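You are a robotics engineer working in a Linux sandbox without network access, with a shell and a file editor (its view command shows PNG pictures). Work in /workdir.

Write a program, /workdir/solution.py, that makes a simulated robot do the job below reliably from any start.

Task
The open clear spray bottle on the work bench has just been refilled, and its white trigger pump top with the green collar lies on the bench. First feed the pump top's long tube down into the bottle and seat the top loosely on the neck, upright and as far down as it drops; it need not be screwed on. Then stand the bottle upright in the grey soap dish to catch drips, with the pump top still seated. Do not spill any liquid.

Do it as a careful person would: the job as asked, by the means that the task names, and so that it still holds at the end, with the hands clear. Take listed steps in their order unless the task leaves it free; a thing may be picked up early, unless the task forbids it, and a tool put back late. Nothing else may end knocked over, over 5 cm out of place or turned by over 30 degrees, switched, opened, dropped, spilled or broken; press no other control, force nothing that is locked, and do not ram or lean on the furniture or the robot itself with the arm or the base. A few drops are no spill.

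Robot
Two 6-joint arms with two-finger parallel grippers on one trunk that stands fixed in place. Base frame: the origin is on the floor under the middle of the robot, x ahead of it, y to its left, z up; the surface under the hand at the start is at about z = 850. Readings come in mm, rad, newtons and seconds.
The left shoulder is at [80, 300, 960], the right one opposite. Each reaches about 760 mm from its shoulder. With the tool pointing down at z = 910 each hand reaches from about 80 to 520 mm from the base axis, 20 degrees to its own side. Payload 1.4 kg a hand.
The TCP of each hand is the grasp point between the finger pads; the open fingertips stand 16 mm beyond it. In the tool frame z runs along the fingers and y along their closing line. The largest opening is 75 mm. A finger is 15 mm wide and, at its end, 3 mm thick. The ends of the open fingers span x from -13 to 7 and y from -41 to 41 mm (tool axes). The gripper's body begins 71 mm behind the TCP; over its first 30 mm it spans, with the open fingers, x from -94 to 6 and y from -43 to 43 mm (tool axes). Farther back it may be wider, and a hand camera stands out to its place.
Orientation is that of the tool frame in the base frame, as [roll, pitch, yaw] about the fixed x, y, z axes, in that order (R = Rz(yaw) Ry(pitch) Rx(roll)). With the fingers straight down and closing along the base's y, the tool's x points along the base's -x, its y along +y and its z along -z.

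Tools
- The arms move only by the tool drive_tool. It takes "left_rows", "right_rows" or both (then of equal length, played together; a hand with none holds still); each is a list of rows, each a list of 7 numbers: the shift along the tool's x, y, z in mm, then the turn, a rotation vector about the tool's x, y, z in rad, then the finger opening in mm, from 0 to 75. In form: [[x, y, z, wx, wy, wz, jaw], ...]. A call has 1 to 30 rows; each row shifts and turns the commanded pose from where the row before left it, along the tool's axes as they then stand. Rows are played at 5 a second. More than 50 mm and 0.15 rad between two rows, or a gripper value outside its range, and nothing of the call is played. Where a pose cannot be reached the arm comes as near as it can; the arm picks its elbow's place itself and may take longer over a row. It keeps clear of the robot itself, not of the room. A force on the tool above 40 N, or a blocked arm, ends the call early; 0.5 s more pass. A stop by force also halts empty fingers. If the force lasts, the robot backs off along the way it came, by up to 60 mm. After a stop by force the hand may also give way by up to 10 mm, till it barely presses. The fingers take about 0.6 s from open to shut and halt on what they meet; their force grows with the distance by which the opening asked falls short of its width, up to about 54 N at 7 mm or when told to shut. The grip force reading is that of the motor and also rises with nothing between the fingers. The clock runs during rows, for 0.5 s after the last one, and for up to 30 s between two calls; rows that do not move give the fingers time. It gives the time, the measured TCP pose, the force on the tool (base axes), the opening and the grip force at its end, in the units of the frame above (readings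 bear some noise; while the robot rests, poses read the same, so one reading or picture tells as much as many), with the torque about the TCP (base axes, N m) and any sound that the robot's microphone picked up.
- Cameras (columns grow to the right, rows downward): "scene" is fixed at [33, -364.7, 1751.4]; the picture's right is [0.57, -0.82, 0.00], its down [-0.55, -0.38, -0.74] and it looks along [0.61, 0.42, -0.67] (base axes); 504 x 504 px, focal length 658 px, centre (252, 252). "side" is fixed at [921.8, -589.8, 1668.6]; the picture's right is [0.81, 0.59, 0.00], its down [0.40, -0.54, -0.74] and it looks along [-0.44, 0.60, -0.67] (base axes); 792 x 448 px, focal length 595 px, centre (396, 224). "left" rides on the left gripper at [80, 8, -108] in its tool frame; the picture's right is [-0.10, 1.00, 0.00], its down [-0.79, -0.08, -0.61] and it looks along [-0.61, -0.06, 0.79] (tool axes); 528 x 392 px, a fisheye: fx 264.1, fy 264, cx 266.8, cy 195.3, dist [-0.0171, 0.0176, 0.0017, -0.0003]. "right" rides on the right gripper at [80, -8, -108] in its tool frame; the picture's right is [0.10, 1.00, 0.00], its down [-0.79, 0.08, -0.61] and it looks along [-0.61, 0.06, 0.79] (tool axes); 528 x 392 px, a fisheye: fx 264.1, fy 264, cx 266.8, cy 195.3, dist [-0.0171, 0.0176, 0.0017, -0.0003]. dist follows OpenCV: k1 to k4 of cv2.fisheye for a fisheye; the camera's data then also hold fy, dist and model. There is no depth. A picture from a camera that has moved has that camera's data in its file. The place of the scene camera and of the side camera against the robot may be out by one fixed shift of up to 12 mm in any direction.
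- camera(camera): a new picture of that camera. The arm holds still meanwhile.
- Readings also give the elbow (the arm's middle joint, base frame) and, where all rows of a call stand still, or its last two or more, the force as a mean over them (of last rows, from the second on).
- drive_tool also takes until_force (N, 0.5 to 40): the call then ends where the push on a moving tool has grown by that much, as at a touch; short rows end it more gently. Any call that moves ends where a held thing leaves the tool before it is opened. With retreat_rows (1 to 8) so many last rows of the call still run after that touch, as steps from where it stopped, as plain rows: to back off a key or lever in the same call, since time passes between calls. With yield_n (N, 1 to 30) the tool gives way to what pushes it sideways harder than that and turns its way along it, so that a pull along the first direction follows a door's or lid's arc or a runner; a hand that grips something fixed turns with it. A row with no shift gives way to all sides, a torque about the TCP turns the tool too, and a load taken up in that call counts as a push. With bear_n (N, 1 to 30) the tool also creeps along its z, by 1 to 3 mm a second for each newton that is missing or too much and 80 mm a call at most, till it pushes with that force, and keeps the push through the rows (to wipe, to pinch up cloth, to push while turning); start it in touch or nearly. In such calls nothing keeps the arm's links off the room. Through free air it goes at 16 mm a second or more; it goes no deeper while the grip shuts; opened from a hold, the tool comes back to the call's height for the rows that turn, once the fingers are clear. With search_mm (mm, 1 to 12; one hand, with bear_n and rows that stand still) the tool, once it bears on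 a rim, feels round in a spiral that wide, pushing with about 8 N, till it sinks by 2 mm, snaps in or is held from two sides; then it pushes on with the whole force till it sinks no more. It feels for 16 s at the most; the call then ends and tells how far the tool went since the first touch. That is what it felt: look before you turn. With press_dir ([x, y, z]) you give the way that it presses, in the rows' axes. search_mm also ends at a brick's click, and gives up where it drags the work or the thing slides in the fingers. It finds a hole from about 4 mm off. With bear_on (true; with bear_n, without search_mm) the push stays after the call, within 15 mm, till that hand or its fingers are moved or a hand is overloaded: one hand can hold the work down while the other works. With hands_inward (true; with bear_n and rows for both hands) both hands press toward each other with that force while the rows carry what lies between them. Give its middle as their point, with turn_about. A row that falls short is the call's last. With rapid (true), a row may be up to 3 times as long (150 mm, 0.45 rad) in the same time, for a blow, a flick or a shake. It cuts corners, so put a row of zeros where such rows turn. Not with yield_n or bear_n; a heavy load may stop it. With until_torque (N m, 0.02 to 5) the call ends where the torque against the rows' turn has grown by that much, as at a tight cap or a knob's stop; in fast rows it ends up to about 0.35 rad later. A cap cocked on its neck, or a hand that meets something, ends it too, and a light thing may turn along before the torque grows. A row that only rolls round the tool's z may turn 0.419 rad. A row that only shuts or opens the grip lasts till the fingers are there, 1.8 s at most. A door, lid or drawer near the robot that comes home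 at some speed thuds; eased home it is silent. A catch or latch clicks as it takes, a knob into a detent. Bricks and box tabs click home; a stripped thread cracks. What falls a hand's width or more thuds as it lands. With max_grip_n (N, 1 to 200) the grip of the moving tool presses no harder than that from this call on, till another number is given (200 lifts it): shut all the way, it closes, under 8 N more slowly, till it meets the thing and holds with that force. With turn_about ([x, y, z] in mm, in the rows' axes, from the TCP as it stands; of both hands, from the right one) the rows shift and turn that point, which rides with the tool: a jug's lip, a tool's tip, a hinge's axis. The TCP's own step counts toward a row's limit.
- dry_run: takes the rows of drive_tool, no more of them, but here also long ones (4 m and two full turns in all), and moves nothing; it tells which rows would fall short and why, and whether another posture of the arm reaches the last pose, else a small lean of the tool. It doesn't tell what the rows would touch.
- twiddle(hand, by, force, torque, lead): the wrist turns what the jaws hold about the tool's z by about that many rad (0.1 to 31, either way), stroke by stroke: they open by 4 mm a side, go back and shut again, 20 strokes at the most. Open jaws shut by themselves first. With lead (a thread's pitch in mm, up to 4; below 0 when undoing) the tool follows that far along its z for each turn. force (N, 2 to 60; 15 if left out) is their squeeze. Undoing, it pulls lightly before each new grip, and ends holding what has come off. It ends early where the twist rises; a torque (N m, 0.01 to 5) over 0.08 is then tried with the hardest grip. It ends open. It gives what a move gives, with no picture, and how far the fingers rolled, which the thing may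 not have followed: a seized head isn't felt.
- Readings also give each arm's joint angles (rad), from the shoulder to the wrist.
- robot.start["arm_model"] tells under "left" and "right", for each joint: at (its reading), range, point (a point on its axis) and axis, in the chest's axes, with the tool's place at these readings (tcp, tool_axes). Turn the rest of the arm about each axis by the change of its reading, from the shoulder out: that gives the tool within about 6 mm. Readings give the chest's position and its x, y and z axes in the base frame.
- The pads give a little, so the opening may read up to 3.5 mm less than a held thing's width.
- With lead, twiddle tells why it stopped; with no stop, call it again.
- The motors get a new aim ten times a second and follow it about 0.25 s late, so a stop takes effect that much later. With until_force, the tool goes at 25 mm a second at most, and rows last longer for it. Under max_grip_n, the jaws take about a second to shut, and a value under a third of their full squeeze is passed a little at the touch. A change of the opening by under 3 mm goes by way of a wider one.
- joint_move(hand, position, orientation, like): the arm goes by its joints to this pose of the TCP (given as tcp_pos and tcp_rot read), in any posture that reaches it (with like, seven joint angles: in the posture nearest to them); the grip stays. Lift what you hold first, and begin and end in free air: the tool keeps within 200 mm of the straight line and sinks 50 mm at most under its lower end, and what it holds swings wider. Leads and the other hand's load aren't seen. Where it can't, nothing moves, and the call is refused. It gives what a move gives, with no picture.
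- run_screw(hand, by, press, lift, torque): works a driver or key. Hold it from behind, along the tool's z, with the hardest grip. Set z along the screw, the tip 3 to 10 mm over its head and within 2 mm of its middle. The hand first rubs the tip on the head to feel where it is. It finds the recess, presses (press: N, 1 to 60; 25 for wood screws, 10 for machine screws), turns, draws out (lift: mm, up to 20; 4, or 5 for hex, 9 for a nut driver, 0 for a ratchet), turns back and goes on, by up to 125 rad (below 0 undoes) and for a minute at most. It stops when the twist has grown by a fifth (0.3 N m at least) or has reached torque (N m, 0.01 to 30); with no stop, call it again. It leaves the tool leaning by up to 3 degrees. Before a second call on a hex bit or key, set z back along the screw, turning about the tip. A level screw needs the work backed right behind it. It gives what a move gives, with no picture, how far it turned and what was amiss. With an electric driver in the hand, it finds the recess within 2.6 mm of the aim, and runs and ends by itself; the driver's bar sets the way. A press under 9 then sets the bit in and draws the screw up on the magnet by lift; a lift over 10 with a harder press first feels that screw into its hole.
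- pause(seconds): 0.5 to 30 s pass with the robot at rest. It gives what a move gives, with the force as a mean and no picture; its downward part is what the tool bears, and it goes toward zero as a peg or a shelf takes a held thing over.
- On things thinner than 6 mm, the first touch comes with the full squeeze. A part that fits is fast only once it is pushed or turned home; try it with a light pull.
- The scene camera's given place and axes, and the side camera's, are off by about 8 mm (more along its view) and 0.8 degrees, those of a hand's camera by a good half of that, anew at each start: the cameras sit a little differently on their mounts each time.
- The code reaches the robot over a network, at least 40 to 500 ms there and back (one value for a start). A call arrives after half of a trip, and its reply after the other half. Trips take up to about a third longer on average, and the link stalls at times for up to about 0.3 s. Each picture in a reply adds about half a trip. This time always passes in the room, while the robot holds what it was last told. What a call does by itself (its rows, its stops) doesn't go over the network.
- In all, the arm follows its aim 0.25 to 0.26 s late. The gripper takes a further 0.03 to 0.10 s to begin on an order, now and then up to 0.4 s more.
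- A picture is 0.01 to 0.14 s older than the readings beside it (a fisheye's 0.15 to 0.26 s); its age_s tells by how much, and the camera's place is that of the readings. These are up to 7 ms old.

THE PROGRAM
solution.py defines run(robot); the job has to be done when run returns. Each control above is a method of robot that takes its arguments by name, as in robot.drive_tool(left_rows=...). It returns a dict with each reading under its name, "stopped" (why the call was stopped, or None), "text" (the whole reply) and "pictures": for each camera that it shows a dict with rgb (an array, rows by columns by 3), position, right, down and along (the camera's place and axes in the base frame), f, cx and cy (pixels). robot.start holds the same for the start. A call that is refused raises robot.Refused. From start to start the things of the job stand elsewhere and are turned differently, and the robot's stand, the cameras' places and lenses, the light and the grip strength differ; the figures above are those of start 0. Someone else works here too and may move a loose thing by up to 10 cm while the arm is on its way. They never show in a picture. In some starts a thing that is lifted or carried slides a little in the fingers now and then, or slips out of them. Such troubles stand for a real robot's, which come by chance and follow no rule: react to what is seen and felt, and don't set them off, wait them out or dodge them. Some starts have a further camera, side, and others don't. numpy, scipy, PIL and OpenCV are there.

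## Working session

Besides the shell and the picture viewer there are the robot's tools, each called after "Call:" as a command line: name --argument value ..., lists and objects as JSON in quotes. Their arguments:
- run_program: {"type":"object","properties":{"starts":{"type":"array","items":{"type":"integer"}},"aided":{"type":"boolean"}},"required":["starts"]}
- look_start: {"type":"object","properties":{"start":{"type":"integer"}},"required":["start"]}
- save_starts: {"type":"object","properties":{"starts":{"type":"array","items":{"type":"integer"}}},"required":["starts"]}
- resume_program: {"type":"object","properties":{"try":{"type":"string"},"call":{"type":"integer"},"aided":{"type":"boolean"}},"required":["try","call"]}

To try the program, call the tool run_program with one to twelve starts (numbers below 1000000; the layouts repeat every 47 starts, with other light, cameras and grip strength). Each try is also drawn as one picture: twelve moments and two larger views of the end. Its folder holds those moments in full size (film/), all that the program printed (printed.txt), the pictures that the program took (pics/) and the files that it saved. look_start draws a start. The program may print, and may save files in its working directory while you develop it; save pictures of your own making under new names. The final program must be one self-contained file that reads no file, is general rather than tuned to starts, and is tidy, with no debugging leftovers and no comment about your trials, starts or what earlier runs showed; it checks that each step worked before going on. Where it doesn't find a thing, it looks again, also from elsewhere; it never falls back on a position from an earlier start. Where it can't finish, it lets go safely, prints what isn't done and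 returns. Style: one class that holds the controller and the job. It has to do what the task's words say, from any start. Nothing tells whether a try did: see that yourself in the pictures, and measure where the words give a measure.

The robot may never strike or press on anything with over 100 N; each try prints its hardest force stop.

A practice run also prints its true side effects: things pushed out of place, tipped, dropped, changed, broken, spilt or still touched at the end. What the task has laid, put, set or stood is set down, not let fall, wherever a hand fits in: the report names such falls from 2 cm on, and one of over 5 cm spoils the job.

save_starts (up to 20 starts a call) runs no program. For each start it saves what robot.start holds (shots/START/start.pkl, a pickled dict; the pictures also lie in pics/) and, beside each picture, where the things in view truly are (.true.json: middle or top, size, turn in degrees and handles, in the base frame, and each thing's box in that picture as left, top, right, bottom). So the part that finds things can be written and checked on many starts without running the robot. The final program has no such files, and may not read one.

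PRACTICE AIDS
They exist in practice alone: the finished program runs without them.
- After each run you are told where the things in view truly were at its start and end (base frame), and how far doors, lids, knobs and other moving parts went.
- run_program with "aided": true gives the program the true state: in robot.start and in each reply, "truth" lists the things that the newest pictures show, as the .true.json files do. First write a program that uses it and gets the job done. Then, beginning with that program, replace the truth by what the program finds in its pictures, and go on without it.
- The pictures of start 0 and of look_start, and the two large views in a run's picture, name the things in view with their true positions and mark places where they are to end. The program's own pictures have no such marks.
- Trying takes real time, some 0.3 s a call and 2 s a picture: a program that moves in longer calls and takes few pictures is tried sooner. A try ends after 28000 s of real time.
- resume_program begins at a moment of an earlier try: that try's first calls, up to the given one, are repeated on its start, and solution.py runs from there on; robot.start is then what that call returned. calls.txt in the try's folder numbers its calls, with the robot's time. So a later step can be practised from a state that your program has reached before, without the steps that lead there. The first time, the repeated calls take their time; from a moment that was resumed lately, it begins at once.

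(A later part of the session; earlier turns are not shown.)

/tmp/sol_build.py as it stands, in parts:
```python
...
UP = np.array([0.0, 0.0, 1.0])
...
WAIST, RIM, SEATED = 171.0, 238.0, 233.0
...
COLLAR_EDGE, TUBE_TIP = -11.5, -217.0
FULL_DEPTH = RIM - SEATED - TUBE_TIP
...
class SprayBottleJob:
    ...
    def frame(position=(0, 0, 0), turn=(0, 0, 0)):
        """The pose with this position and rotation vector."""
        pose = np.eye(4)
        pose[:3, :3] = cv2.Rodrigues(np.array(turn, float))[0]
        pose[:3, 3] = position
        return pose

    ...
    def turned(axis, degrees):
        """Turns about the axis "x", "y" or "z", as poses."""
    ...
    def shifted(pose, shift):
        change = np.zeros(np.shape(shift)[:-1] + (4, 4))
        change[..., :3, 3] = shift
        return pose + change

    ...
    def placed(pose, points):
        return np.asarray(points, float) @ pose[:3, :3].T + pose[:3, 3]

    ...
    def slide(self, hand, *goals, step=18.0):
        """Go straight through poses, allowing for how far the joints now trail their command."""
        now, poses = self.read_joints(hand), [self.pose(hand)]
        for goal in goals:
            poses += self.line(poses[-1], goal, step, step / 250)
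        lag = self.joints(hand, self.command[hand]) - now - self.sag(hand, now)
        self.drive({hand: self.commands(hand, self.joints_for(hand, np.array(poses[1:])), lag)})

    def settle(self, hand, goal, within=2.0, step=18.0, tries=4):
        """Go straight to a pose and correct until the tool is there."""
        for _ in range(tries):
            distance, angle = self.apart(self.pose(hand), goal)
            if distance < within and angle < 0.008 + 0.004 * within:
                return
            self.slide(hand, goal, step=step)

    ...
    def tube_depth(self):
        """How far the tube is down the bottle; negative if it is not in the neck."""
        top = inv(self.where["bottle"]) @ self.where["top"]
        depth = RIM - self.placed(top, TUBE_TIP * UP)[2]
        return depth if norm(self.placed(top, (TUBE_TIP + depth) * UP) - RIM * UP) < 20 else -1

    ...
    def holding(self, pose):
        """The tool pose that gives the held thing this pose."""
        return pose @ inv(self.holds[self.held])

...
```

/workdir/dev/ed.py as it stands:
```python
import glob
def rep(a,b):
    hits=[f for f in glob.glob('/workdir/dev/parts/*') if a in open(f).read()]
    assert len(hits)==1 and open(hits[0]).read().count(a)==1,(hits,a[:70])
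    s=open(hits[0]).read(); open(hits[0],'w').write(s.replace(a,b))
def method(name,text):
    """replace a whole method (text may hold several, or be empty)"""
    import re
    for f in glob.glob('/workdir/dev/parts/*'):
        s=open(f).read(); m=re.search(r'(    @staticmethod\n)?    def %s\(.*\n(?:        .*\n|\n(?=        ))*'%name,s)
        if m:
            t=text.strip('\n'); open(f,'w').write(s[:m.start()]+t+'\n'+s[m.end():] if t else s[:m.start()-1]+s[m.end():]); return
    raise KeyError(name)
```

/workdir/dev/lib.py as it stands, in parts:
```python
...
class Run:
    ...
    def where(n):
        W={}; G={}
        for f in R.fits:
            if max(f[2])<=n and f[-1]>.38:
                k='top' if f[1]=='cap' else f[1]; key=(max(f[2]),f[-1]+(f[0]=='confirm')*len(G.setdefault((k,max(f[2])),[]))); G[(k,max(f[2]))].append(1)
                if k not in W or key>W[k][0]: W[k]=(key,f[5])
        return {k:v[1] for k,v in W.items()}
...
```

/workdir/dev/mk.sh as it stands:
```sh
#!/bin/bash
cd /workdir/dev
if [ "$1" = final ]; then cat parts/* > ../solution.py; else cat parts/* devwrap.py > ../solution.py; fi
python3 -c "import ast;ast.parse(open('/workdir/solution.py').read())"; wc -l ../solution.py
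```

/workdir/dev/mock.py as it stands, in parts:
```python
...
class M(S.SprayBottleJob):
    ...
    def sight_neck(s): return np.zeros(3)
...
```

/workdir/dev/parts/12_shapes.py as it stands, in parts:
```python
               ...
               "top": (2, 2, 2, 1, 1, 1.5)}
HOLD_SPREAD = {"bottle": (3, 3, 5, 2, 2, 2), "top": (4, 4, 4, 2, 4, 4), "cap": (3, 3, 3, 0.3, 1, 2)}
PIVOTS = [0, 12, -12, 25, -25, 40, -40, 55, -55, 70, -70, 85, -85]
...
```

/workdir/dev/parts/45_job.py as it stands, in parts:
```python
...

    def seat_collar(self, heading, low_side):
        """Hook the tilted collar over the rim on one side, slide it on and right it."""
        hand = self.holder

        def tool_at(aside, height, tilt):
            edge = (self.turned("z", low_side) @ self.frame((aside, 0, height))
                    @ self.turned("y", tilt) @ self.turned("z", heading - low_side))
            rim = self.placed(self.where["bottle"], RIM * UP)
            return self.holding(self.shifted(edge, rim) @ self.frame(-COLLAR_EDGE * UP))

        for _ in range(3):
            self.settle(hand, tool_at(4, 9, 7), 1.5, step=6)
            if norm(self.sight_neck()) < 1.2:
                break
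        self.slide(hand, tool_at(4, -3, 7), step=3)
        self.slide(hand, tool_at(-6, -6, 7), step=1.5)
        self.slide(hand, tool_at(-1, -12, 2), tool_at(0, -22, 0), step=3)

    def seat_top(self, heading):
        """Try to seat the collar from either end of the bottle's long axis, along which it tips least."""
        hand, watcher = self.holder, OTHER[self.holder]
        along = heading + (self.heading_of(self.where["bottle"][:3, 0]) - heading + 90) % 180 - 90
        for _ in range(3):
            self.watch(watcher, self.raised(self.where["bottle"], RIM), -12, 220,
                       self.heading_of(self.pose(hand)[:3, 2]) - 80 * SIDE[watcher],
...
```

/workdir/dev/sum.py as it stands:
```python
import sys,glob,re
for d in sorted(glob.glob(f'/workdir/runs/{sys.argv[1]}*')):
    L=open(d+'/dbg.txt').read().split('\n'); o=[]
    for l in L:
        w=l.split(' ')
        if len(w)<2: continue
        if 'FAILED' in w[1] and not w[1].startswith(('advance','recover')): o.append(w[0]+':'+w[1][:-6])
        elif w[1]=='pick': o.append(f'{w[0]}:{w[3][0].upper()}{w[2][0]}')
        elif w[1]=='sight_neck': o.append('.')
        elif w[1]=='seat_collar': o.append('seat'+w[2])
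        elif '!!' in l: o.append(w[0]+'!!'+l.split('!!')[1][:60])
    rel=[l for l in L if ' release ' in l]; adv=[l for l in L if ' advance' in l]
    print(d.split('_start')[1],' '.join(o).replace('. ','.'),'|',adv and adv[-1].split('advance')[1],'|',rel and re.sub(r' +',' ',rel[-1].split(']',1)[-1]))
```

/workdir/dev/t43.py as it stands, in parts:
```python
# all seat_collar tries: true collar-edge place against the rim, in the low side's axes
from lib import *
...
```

Call:
resume_program --try "035_start2077" --call 93 --aided true

```text
start 2077: the program ran to its end; ended at 409 s after 217 calls; force stops 0; side effects: spray bench/cap is still touched; picture: runs/038_start2077/film.png
truly, at the start (base frame, mm): spray head middle [463.0, -55.0, 883.0], turned -91.0 degrees; spray bottle middle [677.0, -113.0, 969.0], turned -21.0 degrees; soap dish middle [580.0, 87.0, 862.0], turned 143.0 degrees; spray nozzle middle [462.0, -182.0, 859.0], turned to 90.0 degrees (shut 0.0, open 90.0); trigger middle [462.0, -148.0, 868.0], turned to -0.0 degrees (shut 0.0, open 19.0); left bench drawer middle [621.0, 407.0, 712.0], slid to 0.0 (shut 0.0, open 340.0); measuring jug middle [705.0, -370.0, 922.0], turned -120.0 degrees; middle bench drawer middle [621.0, -120.0, 712.0], slid to 0.0 (shut 0.0, open 340.0); scouring sponge middle [750.0, 450.0, 865.0]; bottle brush middle [589.0, -700.0, 882.0], turned -88.0 degrees; right bench drawer middle [621.0, -647.0, 712.0], slid to 0.0 (shut 0.0, open 340.0)
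truly, at the end (base frame, mm): spray head middle [651.0, -114.0, 1024.0], turned 7.0 degrees; spray bottle middle [646.0, -113.0, 990.0], turned -14.0 degrees; soap dish middle [580.0, 87.0, 862.0], turned 143.0 degrees; trigger middle [694.0, -111.0, 1109.0], turned to -0.0 degrees (shut 0.0, open 19.0); spray nozzle middle [712.0, -109.0, 1138.0], turned to 90.0 degrees (shut 0.0, open 90.0); measuring jug middle [705.0, -370.0, 922.0], turned -120.0 degrees; plastic tumbler middle [884.0, -230.0, 896.0], turned -90.0 degrees; vial cap middle [970.0, -50.0, 904.0], turned -90.0 degrees; oil vial middle [970.0, -50.0, 879.0], turned -90.0 degrees; middle bench drawer middle [621.0, -120.0, 712.0], slid to 0.0 (shut 0.0, open 340.0); funnel middle [950.0, 170.0, 912.0], turned -90.0 degrees
truly, parts that move: spray nozzle turns from 0 (shut) to 90 (open) degrees: 90 at the start, 90 to 90 on the way, 90 at the end; trigger turns from 0 (shut) to 19 (open) degrees: -0 at the start, -0 to -0 on the way, -0 at the end; left bench drawer slides from 0 (shut) to 340 (open) mm: 0 at the start, 0 to 0 on the way, 0 at the end; middle bench drawer slides from 0 (shut) to 340 (open) mm: 0 at the start, 0 to 0 on the way, 0 at the end; right bench drawer slides from 0 (shut) to 340 (open) mm: 0 at the start, 0 to 0 on the way, 0 at the end; utility room light switch turns from -7 (shut) to 7 (open) degrees: 7 at the start, 7 to 7 on the way, 7 at the end
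0 0 -> 1 b0; 180 0 -> 2 b0; 0 2 -> 3 b0; 180 2 -> 2 b0; 0 -2 -> 3 b1; 180 -2 -> BAD b0; 0 3.5 -> 3 b0; 180 3.5 -> BAD b0; 0 -3.5 -> 3 b1; 180 -3.5 -> BAD b0; 0 0 -> 3 b1; 180 0 -> 2 b1; 0 2 -> 1 b0; 180 2 -> 2 b2; 0 -2 -> 0 b11; jam
```

```bash
cd /workdir/dev; cat > /tmp/e5.py <<'EOF'
from ed import *
method('seat_collar','''
    def seat_collar(self, heading, low_side):
        """Hook the tilted collar over the rim on one side, slide it about until it sinks and right it.

        The tube's bend leaves more room for tilting toward the nozzle than away from it.
        """
        hand, slant = self.holder, 7 + 1.5 * np.cos(np.radians(low_side - heading))

        def tool_at(along, across, height, tilt=slant):
            edge = (self.turned("z", low_side) @ self.frame((along, across, height))
                    @ self.turned("y", tilt) @ self.turned("z", heading - low_side))
            rim = self.placed(self.where["bottle"], RIM * UP)
            return self.holding(self.shifted(edge, rim) @ self.frame(-COLLAR_EDGE * UP))

        for _ in range(3):
            self.settle(hand, tool_at(4, 0, 9), 1.5, step=6)
            if norm(self.sight_neck()) < 1.2:
                break
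        self.slide(hand, tool_at(4, 0, -3), step=3)
        for place in ((-6, 0, -6), (-3, 6, -7), (-3, -6, -7)):
            if self.tube_depth() < FULL_DEPTH - 11:
                self.slide(hand, tool_at(*place), step=1.8)
        self.slide(hand, tool_at(-1, 0, -12, 2), tool_at(0, 0, -22, 0), step=3)
''')
rep('"cap": (3, 3, 3, 0.3, 1, 2)','"cap": (3, 3, 3, 0.3, 0.6, 2)')
EOF
PYTHONPATH=. python3 /tmp/e5.py; ./mk.sh; python3 mock.py 0 27 | cut -c1-200;  python3 -c "
print([(n,n%47) for n in (3008,3056,3105,3157,3209,3260,3310,3361,3413,3467,3520,3570)])"
```

```text
1575 ../solution.py
0 g54  c36 r:top(12,-8) feed[0, 12, 13] ang51 c80 r:bottle(-1,0) aside[500.  -0.] c26 r:bottle(15,-10) | rows 806 calls 113 pics 86 1s
27 g41  c73 r:bottle(29,0) aside[470.  60.] c179 r:top(-90,16) aside[ 470. -120.] c77 r:top(-90,0) feed[128, 41, 5] ang83 c28 r:bottle(42,-10) | rows 932 calls 138 pics 108 6s
[(3008, 0), (3056, 1), (3105, 3), (3157, 8), (3209, 13), (3260, 17), (3310, 20), (3361, 24), (3413, 29), (3467, 36), (3520, 42), (3570, 45)]
```

```bash
cd /workdir/dev; cat > /tmp/e6.py <<'EOF'
from ed import *
rep('''            if self.tube_depth() < FULL_DEPTH - 11:
                self.slide(hand, tool_at(*place), step=1.8)
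''','''            self.slide(hand, tool_at(*place), step=1.8)
            if self.tube_depth() > FULL_DEPTH - 11:
                break
''')
EOF
PYTHONPATH=. python3 /tmp/e6.py; ./mk.sh; python3 mock.py 1 | cut -c1-200
```

```text
1576 ../solution.py
1 g33  c19 r:top(0,0) feed[8, 8, 9] ang65 c15 r:bottle(40,-10) | rows 634 calls 84 pics 70 1s
```

Call:
run_program --starts '[3008,3056,3105,3157,3209,3260,3310,3361,3413,3467,3520,3570]' --aided true

```text
start 3008: the program ran to its end; ended at 361 s after 250 calls; force stops 0; side effects: none; picture: runs/039_start3008/film.png
truly, at the start (base frame, mm): spray head middle [512.0, -205.0, 883.0], turned -91.0 degrees; spray bottle middle [735.0, -159.0, 969.0], turned -121.0 degrees; soap dish middle [735.0, 2.0, 862.0], turned 143.0 degrees; trigger middle [511.0, -298.0, 868.0], turned to -0.0 degrees (shut 0.0, open 19.0); spray nozzle middle [511.0, -332.0, 859.0], turned to 90.0 degrees (shut 0.0, open 90.0); middle bench drawer middle [571.0, -270.0, 712.0], slid to 0.0 (shut 0.0, open 340.0); left bench drawer middle [571.0, 257.0, 712.0], slid to 0.0 (shut 0.0, open 340.0); scouring sponge middle [700.0, 300.0, 865.0]; measuring jug middle [754.0, -520.0, 922.0], turned -120.0 degrees
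truly, at the end (base frame, mm): spray head middle [737.0, 5.0, 1013.0], turned 82.0 degrees; spray bottle middle [737.0, 4.0, 978.0], turned -33.0 degrees; soap dish middle [735.0, 2.0, 862.0], turned 143.0 degrees; utility room light switch middle [113.0, 533.0, 1203.0], turned to 7.0 degrees (shut -7.0, open 7.0); bathroom light switch middle [86.0, 533.0, 1203.0], turned to 7.0 degrees (shut -7.0, open 7.0)
truly, parts that move: trigger turns from 0 (shut) to 19 (open) degrees: -0 at the start, -0 to -0 on the way, -0 at the end; spray nozzle turns from 0 (shut) to 90 (open) degrees: 90 at the start, 90 to 90 on the way, 90 at the end; middle bench drawer slides from 0 (shut) to 340 (open) mm: 0 at the start, 0 to 0 on the way, 0 at the end; left bench drawer slides from 0 (shut) to 340 (open) mm: 0 at the start, 0 to 0 on the way, 0 at the end; utility room light switch turns from -7 (shut) to 7 (open) degrees: 7 at the start, 7 to 7 on the way, 7 at the end; bathroom light switch turns from -7 (shut) to 7 (open) degrees: 7 at the start, 7 to 7 on the way, 7 at the end; shower gel bottle flip lid turns from 0 (shut) to 150 (open) degrees: -0 at the start, -0 to -0 on the way, -0 at the end; junior shampoo bottle flip lid turns from 0 (shut) to 150 (open) degrees: -0 at the start, -0 to -0 on the way, -0 at the end

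start 3056: the program ran to its end; ended at 591 s after 378 calls; force stops 0; side effects: none; picture: runs/039_start3056/film.png
truly, at the start (base frame, mm): spray head middle [442.0, -155.0, 883.0], turned -91.0 degrees; spray bottle middle [642.0, -220.0, 969.0], turned -152.0 degrees; soap dish middle [664.0, 85.0, 862.0], turned -161.0 degrees; spray nozzle middle [441.0, -282.0, 859.0], turned to 90.0 degrees (shut 0.0, open 90.0); trigger middle [441.0, -248.0, 868.0], turned to -0.0 degrees (shut 0.0, open 19.0); left bench drawer middle [521.0, 307.0, 712.0], slid to 0.0 (shut 0.0, open 340.0); scouring sponge middle [650.0, 350.0, 865.0]; middle bench drawer middle [521.0, -220.0, 712.0], slid to 0.0 (shut 0.0, open 340.0); bar of soap middle [810.0, 310.0, 865.0], turned -75.0 degrees; measuring jug middle [684.0, -470.0, 922.0], turned -120.0 degrees; nail brush middle [810.0, 450.0, 867.0], turned -70.0 degrees
truly, at the end (base frame, mm): spray head middle [667.0, 92.0, 1013.0], turned 15.0 degrees; spray bottle middle [666.0, 92.0, 978.0], turned -157.0 degrees; soap dish middle [661.0, 84.0, 862.0], turned -160.0 degrees; utility room light switch middle [63.0, 583.0, 1203.0], turned to 7.0 degrees (shut -7.0, open 7.0); scouring sponge middle [650.0, 350.0, 865.0]; measuring jug middle [684.0, -470.0, 922.0], turned -120.0 degrees; trigger middle [698.0, 101.0, 1102.0], turned to -0.0 degrees (shut 0.0, open 19.0); left bench drawer middle [521.0, 307.0, 712.0], slid to 0.0 (shut 0.0, open 340.0)
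truly, parts that move: spray nozzle turns from 0 (shut) to 90 (open) degrees: 90 at the start, 90 to 90 on the way, 90 at the end; trigger turns from 0 (shut) to 19 (open) degrees: -0 at the start, -0 to -0 on the way, -0 at the end; left bench drawer slides from 0 (shut) to 340 (open) mm: 0 at the start, 0 to 0 on the way, 0 at the end; middle bench drawer slides from 0 (shut) to 340 (open) mm: 0 at the start, 0 to 0 on the way, 0 at the end; utility room light switch turns from -7 (shut) to 7 (open) degrees: 7 at the start, 7 to 7 on the way, 7 at the end; bathroom light switch turns from -7 (shut) to 7 (open) degrees: 7 at the start, 7 to 7 on the way, 7 at the end; shower gel bottle flip lid turns from 0 (shut) to 150 (open) degrees: -0 at the start, -0 to -0 on the way, -0 at the end; soap dispenser pump slides from 0 (shut) to 13 (open) mm: -0 at the start, -0 to -0 on the way, -0 at the end
advance: the bottle is not seen where it was
advance: a move was stopped: stopped in row 6 (right hand): the arm was blocked; the commanded pose is now the measured one
advance: a move was stopped: stopped in row 4 (right hand): the arm was blocked; the commanded pose is now the measured one
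recover: a move was stopped: stopped in row 2 (right hand): the arm was blocked; the commanded pose is now the measured one
advance: a move was stopped: stopped in row 2 (right hand): the arm was blocked; the commanded pose is now the measured one
recover: a move was stopped: stopped in row 2 (right hand): the arm was blocked; the commanded pose is now the measured one
advance: a move was stopped: stopped in row 4 (right hand): the arm was blocked; the commanded pose is now the measured one
recover: a move was stopped: stopped in row 7 (right hand): the arm was blocked; the commanded pose is now the measured one

start 3105: the program ran to its end; ended at 405 s after 283 calls; force stops 0; side effects: none; picture: runs/039_start3105/film.png
truly, at the start (base frame, mm): spray head middle [487.0, -55.0, 883.0], turned -91.0 degrees; spray bottle middle [625.0, -91.0, 969.0], turned -170.0 degrees; soap dish middle [633.0, 68.0, 862.0], turned -22.0 degrees; spray nozzle middle [486.0, -182.0, 859.0], turned to 90.0 degrees (shut 0.0, open 90.0); trigger middle [486.0, -148.0, 868.0], turned to -0.0 degrees (shut 0.0, open 19.0); left bench drawer middle [621.0, 407.0, 712.0], slid to 0.0 (shut 0.0, open 340.0); middle bench drawer middle [621.0, -120.0, 712.0], slid to 0.0 (shut 0.0, open 340.0); measuring jug middle [728.0, -370.0, 922.0], turned -120.0 degrees; scouring sponge middle [750.0, 450.0, 865.0]; bottle brush middle [613.0, -700.0, 882.0], turned -88.0 degrees; right bench drawer middle [621.0, -647.0, 712.0], slid to 0.0 (shut 0.0, open 340.0)
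truly, at the end (base frame, mm): spray head middle [635.0, 65.0, 1013.0], turned -15.0 degrees; spray bottle middle [634.0, 65.0, 978.0], turned 159.0 degrees; soap dish middle [633.0, 68.0, 862.0], turned -22.0 degrees; utility room light switch middle [163.0, 683.0, 1203.0], turned to 7.0 degrees (shut -7.0, open 7.0); bathroom light switch middle [136.0, 683.0, 1203.0], turned to 7.0 degrees (shut -7.0, open 7.0)
truly, parts that move: spray nozzle turns from 0 (shut) to 90 (open) degrees: 90 at the start, 90 to 90 on the way, 90 at the end; trigger turns from 0 (shut) to 19 (open) degrees: -0 at the start, -0 to -0 on the way, -0 at the end; left bench drawer slides from 0 (shut) to 340 (open) mm: 0 at the start, 0 to 0 on the way, 0 at the end; middle bench drawer slides from 0 (shut) to 340 (open) mm: 0 at the start, 0 to 0 on the way, 0 at the end; right bench drawer slides from 0 (shut) to 340 (open) mm: 0 at the start, 0 to 0 on the way, 0 at the end; utility room light switch turns from -7 (shut) to 7 (open) degrees: 7 at the start, 7 to 7 on the way, 7 at the end; bathroom light switch turns from -7 (shut) to 7 (open) degrees: 7 at the start, 7 to 7 on the way, 7 at the end
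advance: the bottle has slid down in the fingers
advance: the bottle has slid down in the fingers

start 3157: the program ran to its end; ended at 451 s after 332 calls; force stops 0; side effects: none; picture: runs/039_start3157/film.png
truly, at the start (base frame, mm): spray head middle [499.0, -97.0, 883.0], turned -91.0 degrees; spray bottle middle [610.0, -149.0, 969.0], turned 160.0 degrees; soap dish middle [596.0, 113.0, 862.0], turned -94.0 degrees; spray nozzle middle [498.0, -224.0, 859.0], turned to 90.0 degrees (shut 0.0, open 90.0); trigger middle [498.0, -190.0, 868.0], turned to -0.0 degrees (shut 0.0, open 19.0); middle bench drawer middle [521.0, -270.0, 712.0], slid to 0.0 (shut 0.0, open 340.0); left bench drawer middle [521.0, 257.0, 712.0], slid to 0.0 (shut 0.0, open 340.0); scouring sponge middle [650.0, 300.0, 865.0]; measuring jug middle [740.0, -413.0, 922.0], turned -120.0 degrees; bar of soap middle [810.0, 260.0, 865.0], turned -75.0 degrees; nail brush middle [810.0, 400.0, 867.0], turned -70.0 degrees
truly, at the end (base frame, mm): spray head middle [595.0, 115.0, 1013.0], turned 96.0 degrees; spray bottle middle [596.0, 115.0, 978.0], turned -93.0 degrees; soap dish middle [596.0, 113.0, 862.0], turned -94.0 degrees; utility room light switch middle [63.0, 533.0, 1203.0], turned to 7.0 degrees (shut -7.0, open 7.0); spray nozzle middle [590.0, 162.0, 1134.0], turned to 90.0 degrees (shut 0.0, open 90.0); trigger middle [592.0, 148.0, 1102.0], turned to -0.0 degrees (shut 0.0, open 19.0); bathroom light switch middle [36.0, 533.0, 1203.0], turned to 7.0 degrees (shut -7.0, open 7.0); scouring sponge middle [650.0, 300.0, 865.0]
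truly, parts that move: spray nozzle turns from 0 (shut) to 90 (open) degrees: 90 at the start, 90 to 90 on the way, 90 at the end; trigger turns from 0 (shut) to 19 (open) degrees: -0 at the start, -0 to -0 on the way, -0 at the end; middle bench drawer slides from 0 (shut) to 340 (open) mm: 0 at the start, 0 to 0 on the way, 0 at the end; left bench drawer slides from 0 (shut) to 340 (open) mm: 0 at the start, 0 to 0 on the way, 0 at the end; utility room light switch turns from -7 (shut) to 7 (open) degrees: 7 at the start, 7 to 7 on the way, 7 at the end; bathroom light switch turns from -7 (shut) to 7 (open) degrees: 7 at the start, 7 to 7 on the way, 7 at the end; shower gel bottle flip lid turns from 0 (shut) to 150 (open) degrees: -0 at the start, -0 to -0 on the way, -0 at the end; junior shampoo bottle flip lid turns from 0 (shut) to 150 (open) degrees: -0 at the start, -0 to -0 on the way, -0 at the end
advance: the bottle has slid down in the fingers
advance: the bottle has slid down in the fingers
advance: the bottle has slid down in the fingers

start 3209: the program ran to its end; ended at 238 s after 177 calls; force stops 0; side effects: none; picture: runs/039_start3209/film.png
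truly, at the start (base frame, mm): spray head middle [482.0, -155.0, 883.0], turned -91.0 degrees; spray bottle middle [613.0, -195.0, 969.0], turned 153.0 degrees; soap dish middle [582.0, 97.0, 862.0], turned 173.0 degrees; spray nozzle middle [481.0, -282.0, 859.0], turned to 90.0 degrees (shut 0.0, open 90.0); trigger middle [481.0, -248.0, 868.0], turned to -0.0 degrees (shut 0.0, open 19.0); left bench drawer middle [571.0, 307.0, 712.0], slid to 0.0 (shut 0.0, open 340.0); scouring sponge middle [700.0, 350.0, 865.0]; middle bench drawer middle [571.0, -220.0, 712.0], slid to 0.0 (shut 0.0, open 340.0)
truly, at the end (base frame, mm): spray head middle [586.0, 98.0, 1013.0], turned 35.0 degrees; spray bottle middle [585.0, 98.0, 978.0], turned 174.0 degrees; soap dish middle [582.0, 97.0, 862.0], turned 173.0 degrees; utility room light switch middle [113.0, 583.0, 1203.0], turned to 7.0 degrees (shut -7.0, open 7.0); bathroom light switch middle [86.0, 583.0, 1203.0], turned to 7.0 degrees (shut -7.0, open 7.0); trigger middle [613.0, 117.0, 1102.0], turned to -0.0 degrees (shut 0.0, open 19.0); spray nozzle middle [625.0, 125.0, 1134.0], turned to 90.0 degrees (shut 0.0, open 90.0)
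truly, parts that move: spray nozzle turns from 0 (shut) to 90 (open) degrees: 90 at the start, 90 to 90 on the way, 90 at the end; trigger turns from 0 (shut) to 19 (open) degrees: -0 at the start, -0 to -0 on the way, -0 at the end; left bench drawer slides from 0 (shut) to 340 (open) mm: 0 at the start, 0 to 0 on the way, 0 at the end; middle bench drawer slides from 0 (shut) to 340 (open) mm: 0 at the start, 0 to 0 on the way, 0 at the end; utility room light switch turns from -7 (shut) to 7 (open) degrees: 7 at the start, 7 to 7 on the way, 7 at the end; bathroom light switch turns from -7 (shut) to 7 (open) degrees: 7 at the start, 7 to 7 on the way, 7 at the end

start 3260: the program ran to its end; ended at 385 s after 232 calls; force stops 0; side effects: none; picture: runs/039_start3260/film.png
truly, at the start (base frame, mm): spray head middle [510.0, -155.0, 883.0], turned -91.0 degrees; spray bottle middle [723.0, -72.0, 969.0], turned 42.0 degrees; soap dish middle [713.0, 130.0, 862.0], turned 155.0 degrees; spray nozzle middle [509.0, -282.0, 859.0], turned to 90.0 degrees (shut 0.0, open 90.0); trigger middle [509.0, -248.0, 868.0], turned to -0.0 degrees (shut 0.0, open 19.0); left bench drawer middle [571.0, 307.0, 712.0], slid to 0.0 (shut 0.0, open 340.0); middle bench drawer middle [571.0, -220.0, 712.0], slid to 0.0 (shut 0.0, open 340.0); scouring sponge middle [700.0, 350.0, 865.0]; measuring jug middle [751.0, -470.0, 922.0], turned -120.0 degrees
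truly, at the end (base frame, mm): spray head middle [718.0, 133.0, 1013.0], turned -42.0 degrees; spray bottle middle [718.0, 133.0, 978.0], turned -27.0 degrees; soap dish middle [713.0, 130.0, 862.0], turned 154.0 degrees; utility room light switch middle [113.0, 583.0, 1203.0], turned to 7.0 degrees (shut -7.0, open 7.0); bathroom light switch middle [86.0, 583.0, 1203.0], turned to 7.0 degrees (shut -7.0, open 7.0)
truly, parts that move: spray nozzle turns from 0 (shut) to 90 (open) degrees: 90 at the start, 90 to 90 on the way, 90 at the end; trigger turns from 0 (shut) to 19 (open) degrees: -0 at the start, -0 to -0 on the way, -0 at the end; left bench drawer slides from 0 (shut) to 340 (open) mm: 0 at the start, 0 to 0 on the way, 0 at the end; middle bench drawer slides from 0 (shut) to 340 (open) mm: 0 at the start, 0 to 0 on the way, 0 at the end; utility room light switch turns from -7 (shut) to 7 (open) degrees: 7 at the start, 7 to 7 on the way, 7 at the end; bathroom light switch turns from -7 (shut) to 7 (open) degrees: 7 at the start, 7 to 7 on the way, 7 at the end; soap dispenser pump slides from 0 (shut) to 13 (open) mm: -0 at the start, -0 to -0 on the way, -0 at the end

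start 3310: the program ran to its end; ended at 287 s after 176 calls; force stops 0; side effects: none; picture: runs/039_start3310/film.png
truly, at the start (base frame, mm): spray head middle [499.0, -112.0, 883.0], turned -91.0 degrees; spray bottle middle [592.0, -38.0, 969.0], turned 161.0 degrees; soap dish middle [595.0, 123.0, 862.0], turned -35.0 degrees; spray nozzle middle [498.0, -239.0, 859.0], turned to 90.0 degrees (shut 0.0, open 90.0); trigger middle [498.0, -205.0, 868.0], turned to -0.0 degrees (shut 0.0, open 19.0); middle bench drawer middle [521.0, -270.0, 712.0], slid to 0.0 (shut 0.0, open 340.0); left bench drawer middle [521.0, 257.0, 712.0], slid to 0.0 (shut 0.0, open 340.0); scouring sponge middle [650.0, 300.0, 865.0]; measuring jug middle [740.0, -427.0, 922.0], turned -120.0 degrees; bar of soap middle [810.0, 260.0, 865.0], turned -75.0 degrees; nail brush middle [810.0, 400.0, 867.0], turned -70.0 degrees
truly, at the end (base frame, mm): spray head middle [604.0, 125.0, 1013.0], turned 7.0 degrees; spray bottle middle [603.0, 125.0, 978.0], turned 149.0 degrees; soap dish middle [595.0, 123.0, 862.0], turned -35.0 degrees; utility room light switch middle [63.0, 533.0, 1203.0], turned to 7.0 degrees (shut -7.0, open 7.0); bathroom light switch middle [36.0, 533.0, 1203.0], turned to 7.0 degrees (shut -7.0, open 7.0); trigger middle [637.0, 129.0, 1102.0], turned to -0.0 degrees (shut 0.0, open 19.0); spray nozzle middle [651.0, 131.0, 1134.0], turned to 90.0 degrees (shut 0.0, open 90.0); scouring sponge middle [650.0, 300.0, 865.0]
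truly, parts that move: spray nozzle turns from 0 (shut) to 90 (open) degrees: 90 at the start, 90 to 90 on the way, 90 at the end; trigger turns from 0 (shut) to 19 (open) degrees: -0 at the start, -0 to -0 on the way, -0 at the end; middle bench drawer slides from 0 (shut) to 340 (open) mm: 0 at the start, 0 to 0 on the way, 0 at the end; left bench drawer slides from 0 (shut) to 340 (open) mm: 0 at the start, 0 to 0 on the way, 0 at the end; utility room light switch turns from -7 (shut) to 7 (open) degrees: 7 at the start, 7 to 7 on the way, 7 at the end; bathroom light switch turns from -7 (shut) to 7 (open) degrees: 7 at the start, 7 to 7 on the way, 7 at the end; soap dispenser pump slides from 0 (shut) to 13 (open) mm: -0 at the start, -0 to -0 on the way, -0 at the end

start 3361: the program ran to its end; ended at 257 s after 189 calls; force stops 0; side effects: none; picture: runs/039_start3361/film.png
truly, at the start (base frame, mm): spray head middle [549.0, -148.0, 883.0], turned -91.0 degrees; spray bottle middle [642.0, -28.0, 969.0], turned 65.0 degrees; soap dish middle [642.0, 159.0, 862.0], turned -49.0 degrees; spray nozzle middle [548.0, -275.0, 859.0], turned to 90.0 degrees (shut 0.0, open 90.0); trigger middle [548.0, -241.0, 868.0], turned to -0.0 degrees (shut 0.0, open 19.0); left bench drawer middle [571.0, 357.0, 712.0], slid to 0.0 (shut 0.0, open 340.0); middle bench drawer middle [571.0, -170.0, 712.0], slid to 0.0 (shut 0.0, open 340.0); scouring sponge middle [700.0, 400.0, 865.0]; measuring jug middle [790.0, -463.0, 922.0], turned -120.0 degrees
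truly, at the end (base frame, mm): spray head middle [647.0, 163.0, 1013.0], turned 78.0 degrees; spray bottle middle [646.0, 162.0, 978.0], turned 126.0 degrees; soap dish middle [642.0, 159.0, 862.0], turned -49.0 degrees; spray nozzle middle [657.0, 209.0, 1134.0], turned to 90.0 degrees (shut 0.0, open 90.0); trigger middle [654.0, 195.0, 1102.0], turned to -0.0 degrees (shut 0.0, open 19.0)
truly, parts that move: spray nozzle turns from 0 (shut) to 90 (open) degrees: 90 at the start, 90 to 90 on the way, 90 at the end; trigger turns from 0 (shut) to 19 (open) degrees: -0 at the start, -0 to -0 on the way, -0 at the end; left bench drawer slides from 0 (shut) to 340 (open) mm: 0 at the start, 0 to 0 on the way, 0 at the end; middle bench drawer slides from 0 (shut) to 340 (open) mm: 0 at the start, 0 to 0 on the way, 0 at the end; utility room light switch turns from -7 (shut) to 7 (open) degrees: 7 at the start, 7 to 7 on the way, 7 at the end; bathroom light switch turns from -7 (shut) to 7 (open) degrees: 7 at the start, 7 to 7 on the way, 7 at the end; soap dispenser pump slides from 0 (shut) to 13 (open) mm: -0 at the start, -0 to -0 on the way, -0 at the end

start 3413: the program ran to its end; ended at 394 s after 243 calls; force stops 0; side effects: none; picture: runs/039_start3413/film.png
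truly, at the start (base frame, mm): spray head middle [482.0, -105.0, 883.0], turned -91.0 degrees; spray bottle middle [659.0, -97.0, 969.0], turned -129.0 degrees; soap dish middle [768.0, 160.0, 862.0], turned 42.0 degrees; spray nozzle middle [481.0, -232.0, 859.0], turned to 90.0 degrees (shut 0.0, open 90.0); trigger middle [481.0, -198.0, 868.0], turned to -0.0 degrees (shut 0.0, open 19.0); left bench drawer middle [671.0, 357.0, 712.0], slid to 0.0 (shut 0.0, open 340.0); middle bench drawer middle [671.0, -170.0, 712.0], slid to 0.0 (shut 0.0, open 340.0); measuring jug middle [723.0, -420.0, 922.0], turned -120.0 degrees; scouring sponge middle [800.0, 400.0, 865.0]
truly, at the end (base frame, mm): spray head middle [771.0, 159.0, 1013.0], turned -3.0 degrees; spray bottle middle [771.0, 159.0, 978.0], turned -138.0 degrees; soap dish middle [768.0, 160.0, 862.0], turned 42.0 degrees; utility room light switch middle [214.0, 633.0, 1203.0], turned to 7.0 degrees (shut -7.0, open 7.0); bathroom light switch middle [187.0, 633.0, 1203.0], turned to 7.0 degrees (shut -7.0, open 7.0)
truly, parts that move: spray nozzle turns from 0 (shut) to 90 (open) degrees: 90 at the start, 90 to 90 on the way, 90 at the end; trigger turns from 0 (shut) to 19 (open) degrees: -0 at the start, -0 to -0 on the way, -0 at the end; left bench drawer slides from 0 (shut) to 340 (open) mm: 0 at the start, 0 to 0 on the way, 0 at the end; middle bench drawer slides from 0 (shut) to 340 (open) mm: 0 at the start, 0 to 0 on the way, 0 at the end; utility room light switch turns from -7 (shut) to 7 (open) degrees: 7 at the start, 7 to 7 on the way, 7 at the end; bathroom light switch turns from -7 (shut) to 7 (open) degrees: 7 at the start, 7 to 7 on the way, 7 at the end; soap dispenser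 pump slides from 0 (shut) to 13 (open) mm: -0 at the start, -0 to -0 on the way, -0 at the end
advance: a move was stopped: stopped in row 4 (left hand): the held thing left the tool; the commanded pose is now the measured one
recover: the bottle has slid down in the fingers
advance: the bottle has slid down in the fingers

start 3467: the program ran to its end; ended at 376 s after 241 calls; force stops 0; side effects: none; picture: runs/039_start3467/film.png
truly, at the start (base frame, mm): spray head middle [499.0, -103.0, 883.0], turned -91.0 degrees; spray bottle middle [572.0, -137.0, 969.0], turned 64.0 degrees; soap dish middle [700.0, 113.0, 862.0], turned 85.0 degrees; spray nozzle middle [498.0, -230.0, 859.0], turned to 90.0 degrees (shut 0.0, open 90.0); trigger middle [498.0, -196.0, 868.0], turned to -0.0 degrees (shut 0.0, open 19.0); middle bench drawer middle [521.0, -270.0, 712.0], slid to 0.0 (shut 0.0, open 340.0); left bench drawer middle [521.0, 257.0, 712.0], slid to 0.0 (shut 0.0, open 340.0); scouring sponge middle [650.0, 300.0, 865.0]; measuring jug middle [740.0, -419.0, 922.0], turned -120.0 degrees; bar of soap middle [810.0, 260.0, 865.0], turned -75.0 degrees; nail brush middle [810.0, 400.0, 867.0], turned -70.0 degrees
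truly, at the end (base frame, mm): spray head middle [708.0, 114.0, 1013.0], turned 97.0 degrees; spray bottle middle [708.0, 114.0, 978.0], turned 83.0 degrees; soap dish middle [700.0, 113.0, 862.0], turned 85.0 degrees; scouring sponge middle [650.0, 300.0, 865.0]; spray nozzle middle [702.0, 161.0, 1134.0], turned to 90.0 degrees (shut 0.0, open 90.0); trigger middle [703.0, 147.0, 1102.0], turned to -0.0 degrees (shut 0.0, open 19.0)
truly, parts that move: spray nozzle turns from 0 (shut) to 90 (open) degrees: 90 at the start, 90 to 90 on the way, 90 at the end; trigger turns from 0 (shut) to 19 (open) degrees: -0 at the start, -0 to -0 on the way, -0 at the end; middle bench drawer slides from 0 (shut) to 340 (open) mm: 0 at the start, 0 to 0 on the way, 0 at the end; left bench drawer slides from 0 (shut) to 340 (open) mm: 0 at the start, 0 to 0 on the way, 0 at the end; utility room light switch turns from -7 (shut) to 7 (open) degrees: 7 at the start, 7 to 7 on the way, 7 at the end; bathroom light switch turns from -7 (shut) to 7 (open) degrees: 7 at the start, 7 to 7 on the way, 7 at the end; soap dispenser pump slides from 0 (shut) to 13 (open) mm: -0 at the start, -0 to -0 on the way, -0 at the end

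start 3520: the program ran to its end; ended at 290 s after 184 calls; force stops 0; side effects: none; picture: runs/039_start3520/film.png
truly, at the start (base frame, mm): spray head middle [499.0, -131.0, 883.0], turned -91.0 degrees; spray bottle middle [589.0, -29.0, 969.0], turned -131.0 degrees; soap dish middle [630.0, 128.0, 862.0], turned 51.0 degrees; spray nozzle middle [498.0, -258.0, 859.0], turned to 90.0 degrees (shut 0.0, open 90.0); trigger middle [498.0, -224.0, 868.0], turned to -0.0 degrees (shut 0.0, open 19.0); left bench drawer middle [521.0, 257.0, 712.0], slid to 0.0 (shut 0.0, open 340.0); scouring sponge middle [650.0, 300.0, 865.0]; middle bench drawer middle [521.0, -270.0, 712.0], slid to 0.0 (shut 0.0, open 340.0); bar of soap middle [810.0, 260.0, 865.0], turned -75.0 degrees; nail brush middle [810.0, 400.0, 867.0], turned -70.0 degrees
truly, at the end (base frame, mm): spray head middle [630.0, 127.0, 1013.0], turned 31.0 degrees; spray bottle middle [629.0, 127.0, 978.0], turned -128.0 degrees; soap dish middle [630.0, 128.0, 862.0], turned 51.0 degrees; utility room light switch middle [63.0, 533.0, 1203.0], turned to 7.0 degrees (shut -7.0, open 7.0); bathroom light switch middle [36.0, 533.0, 1203.0], turned to 7.0 degrees (shut -7.0, open 7.0); trigger middle [658.0, 144.0, 1102.0], turned to -0.0 degrees (shut 0.0, open 19.0); spray nozzle middle [671.0, 151.0, 1134.0], turned to 90.0 degrees (shut 0.0, open 90.0); scouring sponge middle [650.0, 300.0, 865.0]
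truly, parts that move: spray nozzle turns from 0 (shut) to 90 (open) degrees: 90 at the start, 90 to 90 on the way, 90 at the end; trigger turns from 0 (shut) to 19 (open) degrees: -0 at the start, -0 to -0 on the way, -0 at the end; left bench drawer slides from 0 (shut) to 340 (open) mm: 0 at the start, 0 to 0 on the way, 0 at the end; middle bench drawer slides from 0 (shut) to 340 (open) mm: 0 at the start, 0 to 0 on the way, 0 at the end; utility room light switch turns from -7 (shut) to 7 (open) degrees: 7 at the start, 7 to 7 on the way, 7 at the end; bathroom light switch turns from -7 (shut) to 7 (open) degrees: 7 at the start, 7 to 7 on the way, 7 at the end; soap dispenser pump slides from 0 (shut) to 13 (open) mm: -0 at the start, -0 to -0 on the way, -0 at the end

start 3570: the program ran to its end; ended at 253 s after 179 calls; force stops 0; side effects: none; picture: runs/039_start3570/film.png
truly, at the start (base frame, mm): spray head middle [499.0, -247.0, 883.0], turned -91.0 degrees; spray bottle middle [583.0, -66.0, 969.0], turned -143.0 degrees; soap dish middle [750.0, -160.0, 862.0], turned -50.0 degrees; trigger middle [498.0, -340.0, 868.0], turned to -0.0 degrees (shut 0.0, open 19.0); spray nozzle middle [498.0, -374.0, 859.0], turned to 90.0 degrees (shut 0.0, open 90.0); left bench drawer middle [521.0, 307.0, 712.0], slid to 0.0 (shut 0.0, open 340.0); scouring sponge middle [650.0, 350.0, 865.0]; middle bench drawer middle [521.0, -220.0, 712.0], slid to 0.0 (shut 0.0, open 340.0); bar of soap middle [810.0, 310.0, 865.0], turned -75.0 degrees; nail brush middle [810.0, 450.0, 867.0], turned -70.0 degrees
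truly, at the end (base frame, mm): spray head middle [747.0, -157.0, 1013.0], turned -70.0 degrees; spray bottle middle [747.0, -157.0, 978.0], turned 130.0 degrees; soap dish middle [750.0, -160.0, 862.0], turned -50.0 degrees; utility room light switch middle [63.0, 583.0, 1203.0], turned to 7.0 degrees (shut -7.0, open 7.0); bathroom light switch middle [36.0, 583.0, 1203.0], turned to 7.0 degrees (shut -7.0, open 7.0); scouring sponge middle [650.0, 350.0, 865.0]
truly, parts that move: trigger turns from 0 (shut) to 19 (open) degrees: -0 at the start, -0 to -0 on the way, -0 at the end; spray nozzle turns from 0 (shut) to 90 (open) degrees: 90 at the start, 90 to 90 on the way, 90 at the end; left bench drawer slides from 0 (shut) to 340 (open) mm: 0 at the start, 0 to 0 on the way, 0 at the end; middle bench drawer slides from 0 (shut) to 340 (open) mm: 0 at the start, 0 to 0 on the way, 0 at the end; utility room light switch turns from -7 (shut) to 7 (open) degrees: 7 at the start, 7 to 7 on the way, 7 at the end; bathroom light switch turns from -7 (shut) to 7 (open) degrees: 7 at the start, 7 to 7 on the way, 7 at the end
```

```bash
cd /workdir/dev; cp -r parts old/parts_039; python3 sum.py 039 | sed 's/!! stopped in row/!!r/g; s/ (right hand): the arm was blocked; the com//g; s/[0-9]*:carry_bottle! //g; s/|  tilt.*//' | cut -c1-420
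```

```text
3008 60:Rt ..seat219.5 148:Rb 205:Rb |  True t=351.9 
3056 61:Rt 71:confirm! ...seat221.7 157:Rb 169!!r 6 170:settle! 170:lift! 219:Rb 242!!r 4 243:settle! 245!!r 2 246:lift! 248!!r 2 249:lift! 251!!r 2 252:lift! 256!!r 4 257:settle! 257:lift! 263!!r 7 324:Lb |  True t=583.2 
3105 59:Rt ...seat220.9 147:Lb 156:check_hold! 193:Lb 201:check_hold! 239:Lb |  True t=396.9 
3157 54:Rt ...seat220.3 150:Rb 156:check_hold! 195:Rb 201:check_hold! 240:Rb 247:check_hold! 283:Rb |  True t=443.6 
3209 56:Rt ..seat222.2 131:Rb |  True t=230.7 
3260 55:Rb 102:Rt .seat221.0 186:Lb |  True t=375.7 
3310 56:Rt .seat219.8 132:Lb |  True t=278.6 
3361 62:Rt ...seat221.3 138:Lb |  True t=248.7 
3413 59:Rt ..seat219.0 145:Lb 149!!r 4 (left hand): the held thing left the tool; 150:settle! 150:lift! 154:check_hold! 160:check_hold! 194:Lb |  True t=384.9 
3467 57:Lb 115:Rt ...seat218.6 194:Lb |  True t=366.7 
3520 57:Rt ..seat218.8 142:Lb |  True t=281.3 
3570 57:Rt ..seat220.5 131:Rb |  True t=244.1 
```

```bash
cd /workdir/dev; cat t35.py; python3 t35.py 039_start3056 157 175 right | cut -c1-200; python3 t35.py 039_start3056 238 266 right | cut -c1-200
```

```text
# true top pose in tool frame
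from lib import *
import sys
np.set_printoptions(suppress=True,precision=0,linewidth=200)
S=build('1','2','3','4'); exec(open('devwrap.py').read().split('class Dev')[0],S.__dict__); np.set_printoptions(precision=0)
R=Run(S,sys.argv[1]); j=R.j; h=sys.argv[4]
P=S.Proxy.__new__(S.Proxy)
for i in range(int(sys.argv[2]),int(sys.argv[3])):
    n,k,o=R.log[i]
    if 'right_tcp_pos' not in o: continue
    j.reading=o; P.__dict__.update(fresh=o['truth'],t=o['truth']); T=P.true('top'); G=j.pose(h)
    print(i,o['clock'],j.gap(h),G[:3,3],'F',np.array(o[h+'_force']),*([] if T is None else ['top',T[:3,3],'x',T[:3,0]*100,'z',T[:3,2]*100,'hold',(np.linalg.inv(G)@T)[:3,3],np.degrees(j.turn_of(j.turned('y',90)@np.linalg.inv(G)@T))]))
157 249.9 40.0 [ 651. -217. 1017.] F [ 0. -1.  2.] top [ 642. -221. 1083.] x [94. 35. -0.] z [  0.  -1. 100.] hold [-66.   2.  -9.] [ -0.  -0. -13.]
158 253.1 40.0 [ 651. -217. 1017.] F [-1.  0.  2.] top [ 642. -221. 1083.] x [94. 35. -0.] z [  0.  -0. 100.] hold [-66.   2.  -9.] [ -0.  -0. -13.]
159 255.3 40.0 [ 651. -218. 1020.] F [-3.  0. -3.] top [ 642. -221. 1084.] x [94. 35. -0.] z [  0.  -0. 100.] hold [-64.   2.  -9.] [ -0.   0. -13.]
160 256.9 40.0 [ 652. -218. 1034.] F [ 0. -0. -6.] top [ 643. -221. 1097.] x [94. 35. -0.] z [  0.  -1. 100.] hold [-63.   2.  -9.] [ -0.  -0. -13.]
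163 260.5 40.0 [ 649. -205. 1040.] F [ 1. -0. -3.]
164 262.3 40.0 [ 648. -163. 1039.] F [-4. -1. -3.]
165 263.9 40.0 [ 655. -120. 1040.] F [-5. -1. -2.]
166 265.6 40.0 [ 656.  -74. 1038.] F [-5. -2. -3.]
167 267.2 40.0 [ 656.  -26. 1039.] F [-5. -2. -5.]
168 268.4 40.0 [ 657.  -26. 1039.] F [-1. -1. -3.]
169 270.9 40.0 [ 655.  -27. 1039.] F [ 0. -0. -2.]
170 271.9 40.0 [ 656.  -28. 1040.] F [ 1. -0. -1.]
171 274.4 40.0 [ 656.  -28. 1040.] F [-0.  0. -3.]
172 275.6 40.0 [ 656.  -28. 1040.] F [ 2.  0. -3.]
238 375.7 39.6 [ 669.   88. 1064.] F [ 6.  4. -2.] top [ 655.   87. 1123.] x [99. 16.  1.] z [ -2.   2. 100.] hold [-59.   5. -12.] [ -1.  -0. -21.]
241 378.5 39.6 [ 670.   87. 1069.] F [ 3.  2. -4.] top [ 657.   84. 1128.] x [99. 13.  3.] z [ -3.  -1. 100.] hold [-59.   4. -11.] [ -1.  -0. -21.]
242 380.7 39.6 [ 666.   88. 1044.] F [-0.  0. -1.] top [ 656.   88. 1105.] x [99. 16. -4.] z [  3.   3. 100.] hold [-60.   7. -11.] [ -1.  -0. -21.]
243 381.7 39.6 [ 666.   88. 1046.] F [-3. -2. -4.] top [ 655.   88. 1105.] x [99. 16. -3.] z [  3.   3. 100.] hold [-59.   7. -12.] [ -1.  -0. -21.]
244 383.8 39.6 [ 666.   88. 1046.] F [-2. -0. -4.] top [ 655.   88. 1106.] x [99. 16. -3.] z [  3.   3. 100.] hold [-59.   7. -12.] [ -1.  -0. -21.]
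245 385.5 39.6 [ 665.   87. 1033.] F [-1. -1. -1.] top [ 656.   88. 1094.] x [99. 16. -6.] z [  6.   4. 100.] hold [-60.   6. -12.] [ -1.  -0. -21.]
246 386.5 39.6 [ 665.   87. 1035.] F [-2. -1. -3.] top [ 656.   88. 1094.] x [99. 16. -6.] z [  6.   4. 100.] hold [-59.   6. -11.] [ -1.  -0. -21.]
247 388.8 39.6 [ 665.   87. 1035.] F [-2.  1. -5.] top [ 656.   88. 1095.] x [99. 16. -6.] z [  6.   4. 100.] hold [-59.   6. -11.] [ -1.  -0. -21.]
248 390.5 39.6 [ 664.   88. 1033.] F [-1. -1. -0.] top [ 656.   88. 1094.] x [98. 16. -6.] z [  6.   4. 100.] hold [-61.   5. -12.] [ -1.  -0. -21.]
249 391.6 39.6 [ 664.   88. 1035.] F [-6. -4. -4.] top [ 656.   88. 1094.] x [98. 16. -6.] z [  6.   4. 100.] hold [-59.   5. -11.] [ -1.  -0. -21.]
250 394.2 39.6 [ 665.   87. 1035.] F [-1. -1. -3.] top [ 656.   88. 1095.] x [98. 16. -6.] z [  6.   4. 100.] hold [-59.   5. -12.] [ -1.  -0. -21.]
251 396.0 39.6 [ 665.   87. 1033.] F [-1. -0. -1.] top [ 656.   88. 1094.] x [98. 16. -6.] z [  6.   4. 100.] hold [-61.   6. -12.] [ -1.  -0. -21.]
252 397.0 39.6 [ 664.   88. 1035.] F [-2. -1. -4.] top [ 656.   88. 1094.] x [98. 16. -6.] z [  6.   4. 100.] hold [-59.   5. -11.] [ -1.  -0. -21.]
253 399.0 39.6 [ 665.   87. 1035.] F [ 2.  1. -2.] top [ 656.   88. 1095.] x [98. 16. -6.] z [  6.   4. 100.] hold [-59.   5. -11.] [ -1.  -0. -21.]
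254 400.3 39.6 [ 665.   88. 1038.] F [ 3.  3. -2.] top [ 656.   88. 1097.] x [99. 16. -5.] z [  5.   3. 100.] hold [-58.   6. -11.] [ -1.  -0. -21.]
255 402.5 39.6 [ 666.   89. 1063.] F [ 8.  5. -4.] top [ 657.   89. 1121.] x [98. 16. -6.] z [  5.   3. 100.] hold [-58.   6. -11.] [ -1.   0. -21.]
256 404.6 39.6 [ 663.   87. 1046.] F [-1. -1. -0.] top [ 658.   89. 1106.] x [ 98.  16. -12.] z [11.  7. 99.] hold [-59.   5. -12.] [ -1.  -0. -21.]
257 405.6 39.6 [ 664.   86. 1047.] F [-10.  -5.  -5.] top [ 658.   89. 1107.] x [ 98.  16. -12.] z [11.  7. 99.] hold [-59.   6. -11.] [ -1.  -0. -21.]
258 407.6 39.6 [ 663.   87. 1047.] F [-4. -3. -4.] top [ 658.   89. 1107.] x [ 98.  16. -11.] z [11.  6. 99.] hold [-59.   5. -11.] [ -1.  -0. -21.]
259 408.8 39.6 [ 664.   88. 1050.] F [ 7.  4. -2.] top [ 658.   89. 1109.] x [ 98.  16. -10.] z [ 9.  5. 99.] hold [-58.   5. -11.] [ -1.  -0. -21.]
260 410.9 39.6 [ 664.   89. 1071.] F [-6. -5. -5.] top [ 658.   89. 1130.] x [98. 16. -9.] z [  9.   4. 100.] hold [-58.   5. -11.] [ -1.  -0. -21.]
263 414.7 39.6 [ 661.   73. 1042.] F [-1. -0. -2.] top [ 657.   77. 1103.] x [ 98.  15. -15.] z [13.  9. 99.] hold [-60.   6. -11.] [ -1.  -0. -21.]
264 415.7 39.6 [ 661.   73. 1045.] F [-7. -4. -4.] top [ 657.   77. 1105.] x [ 98.  15. -14.] z [13.  8. 99.] hold [-59.   5. -11.] [ -1.  -0. -21.]
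265 417.9 39.6 [ 661.   73. 1045.] F [-0. -1. -4.] top [ 657.   77. 1105.] x [ 98.  15. -14.] z [13.  8. 99.] hold [-59.   5. -11.] [ -1.  -0. -21.]
```

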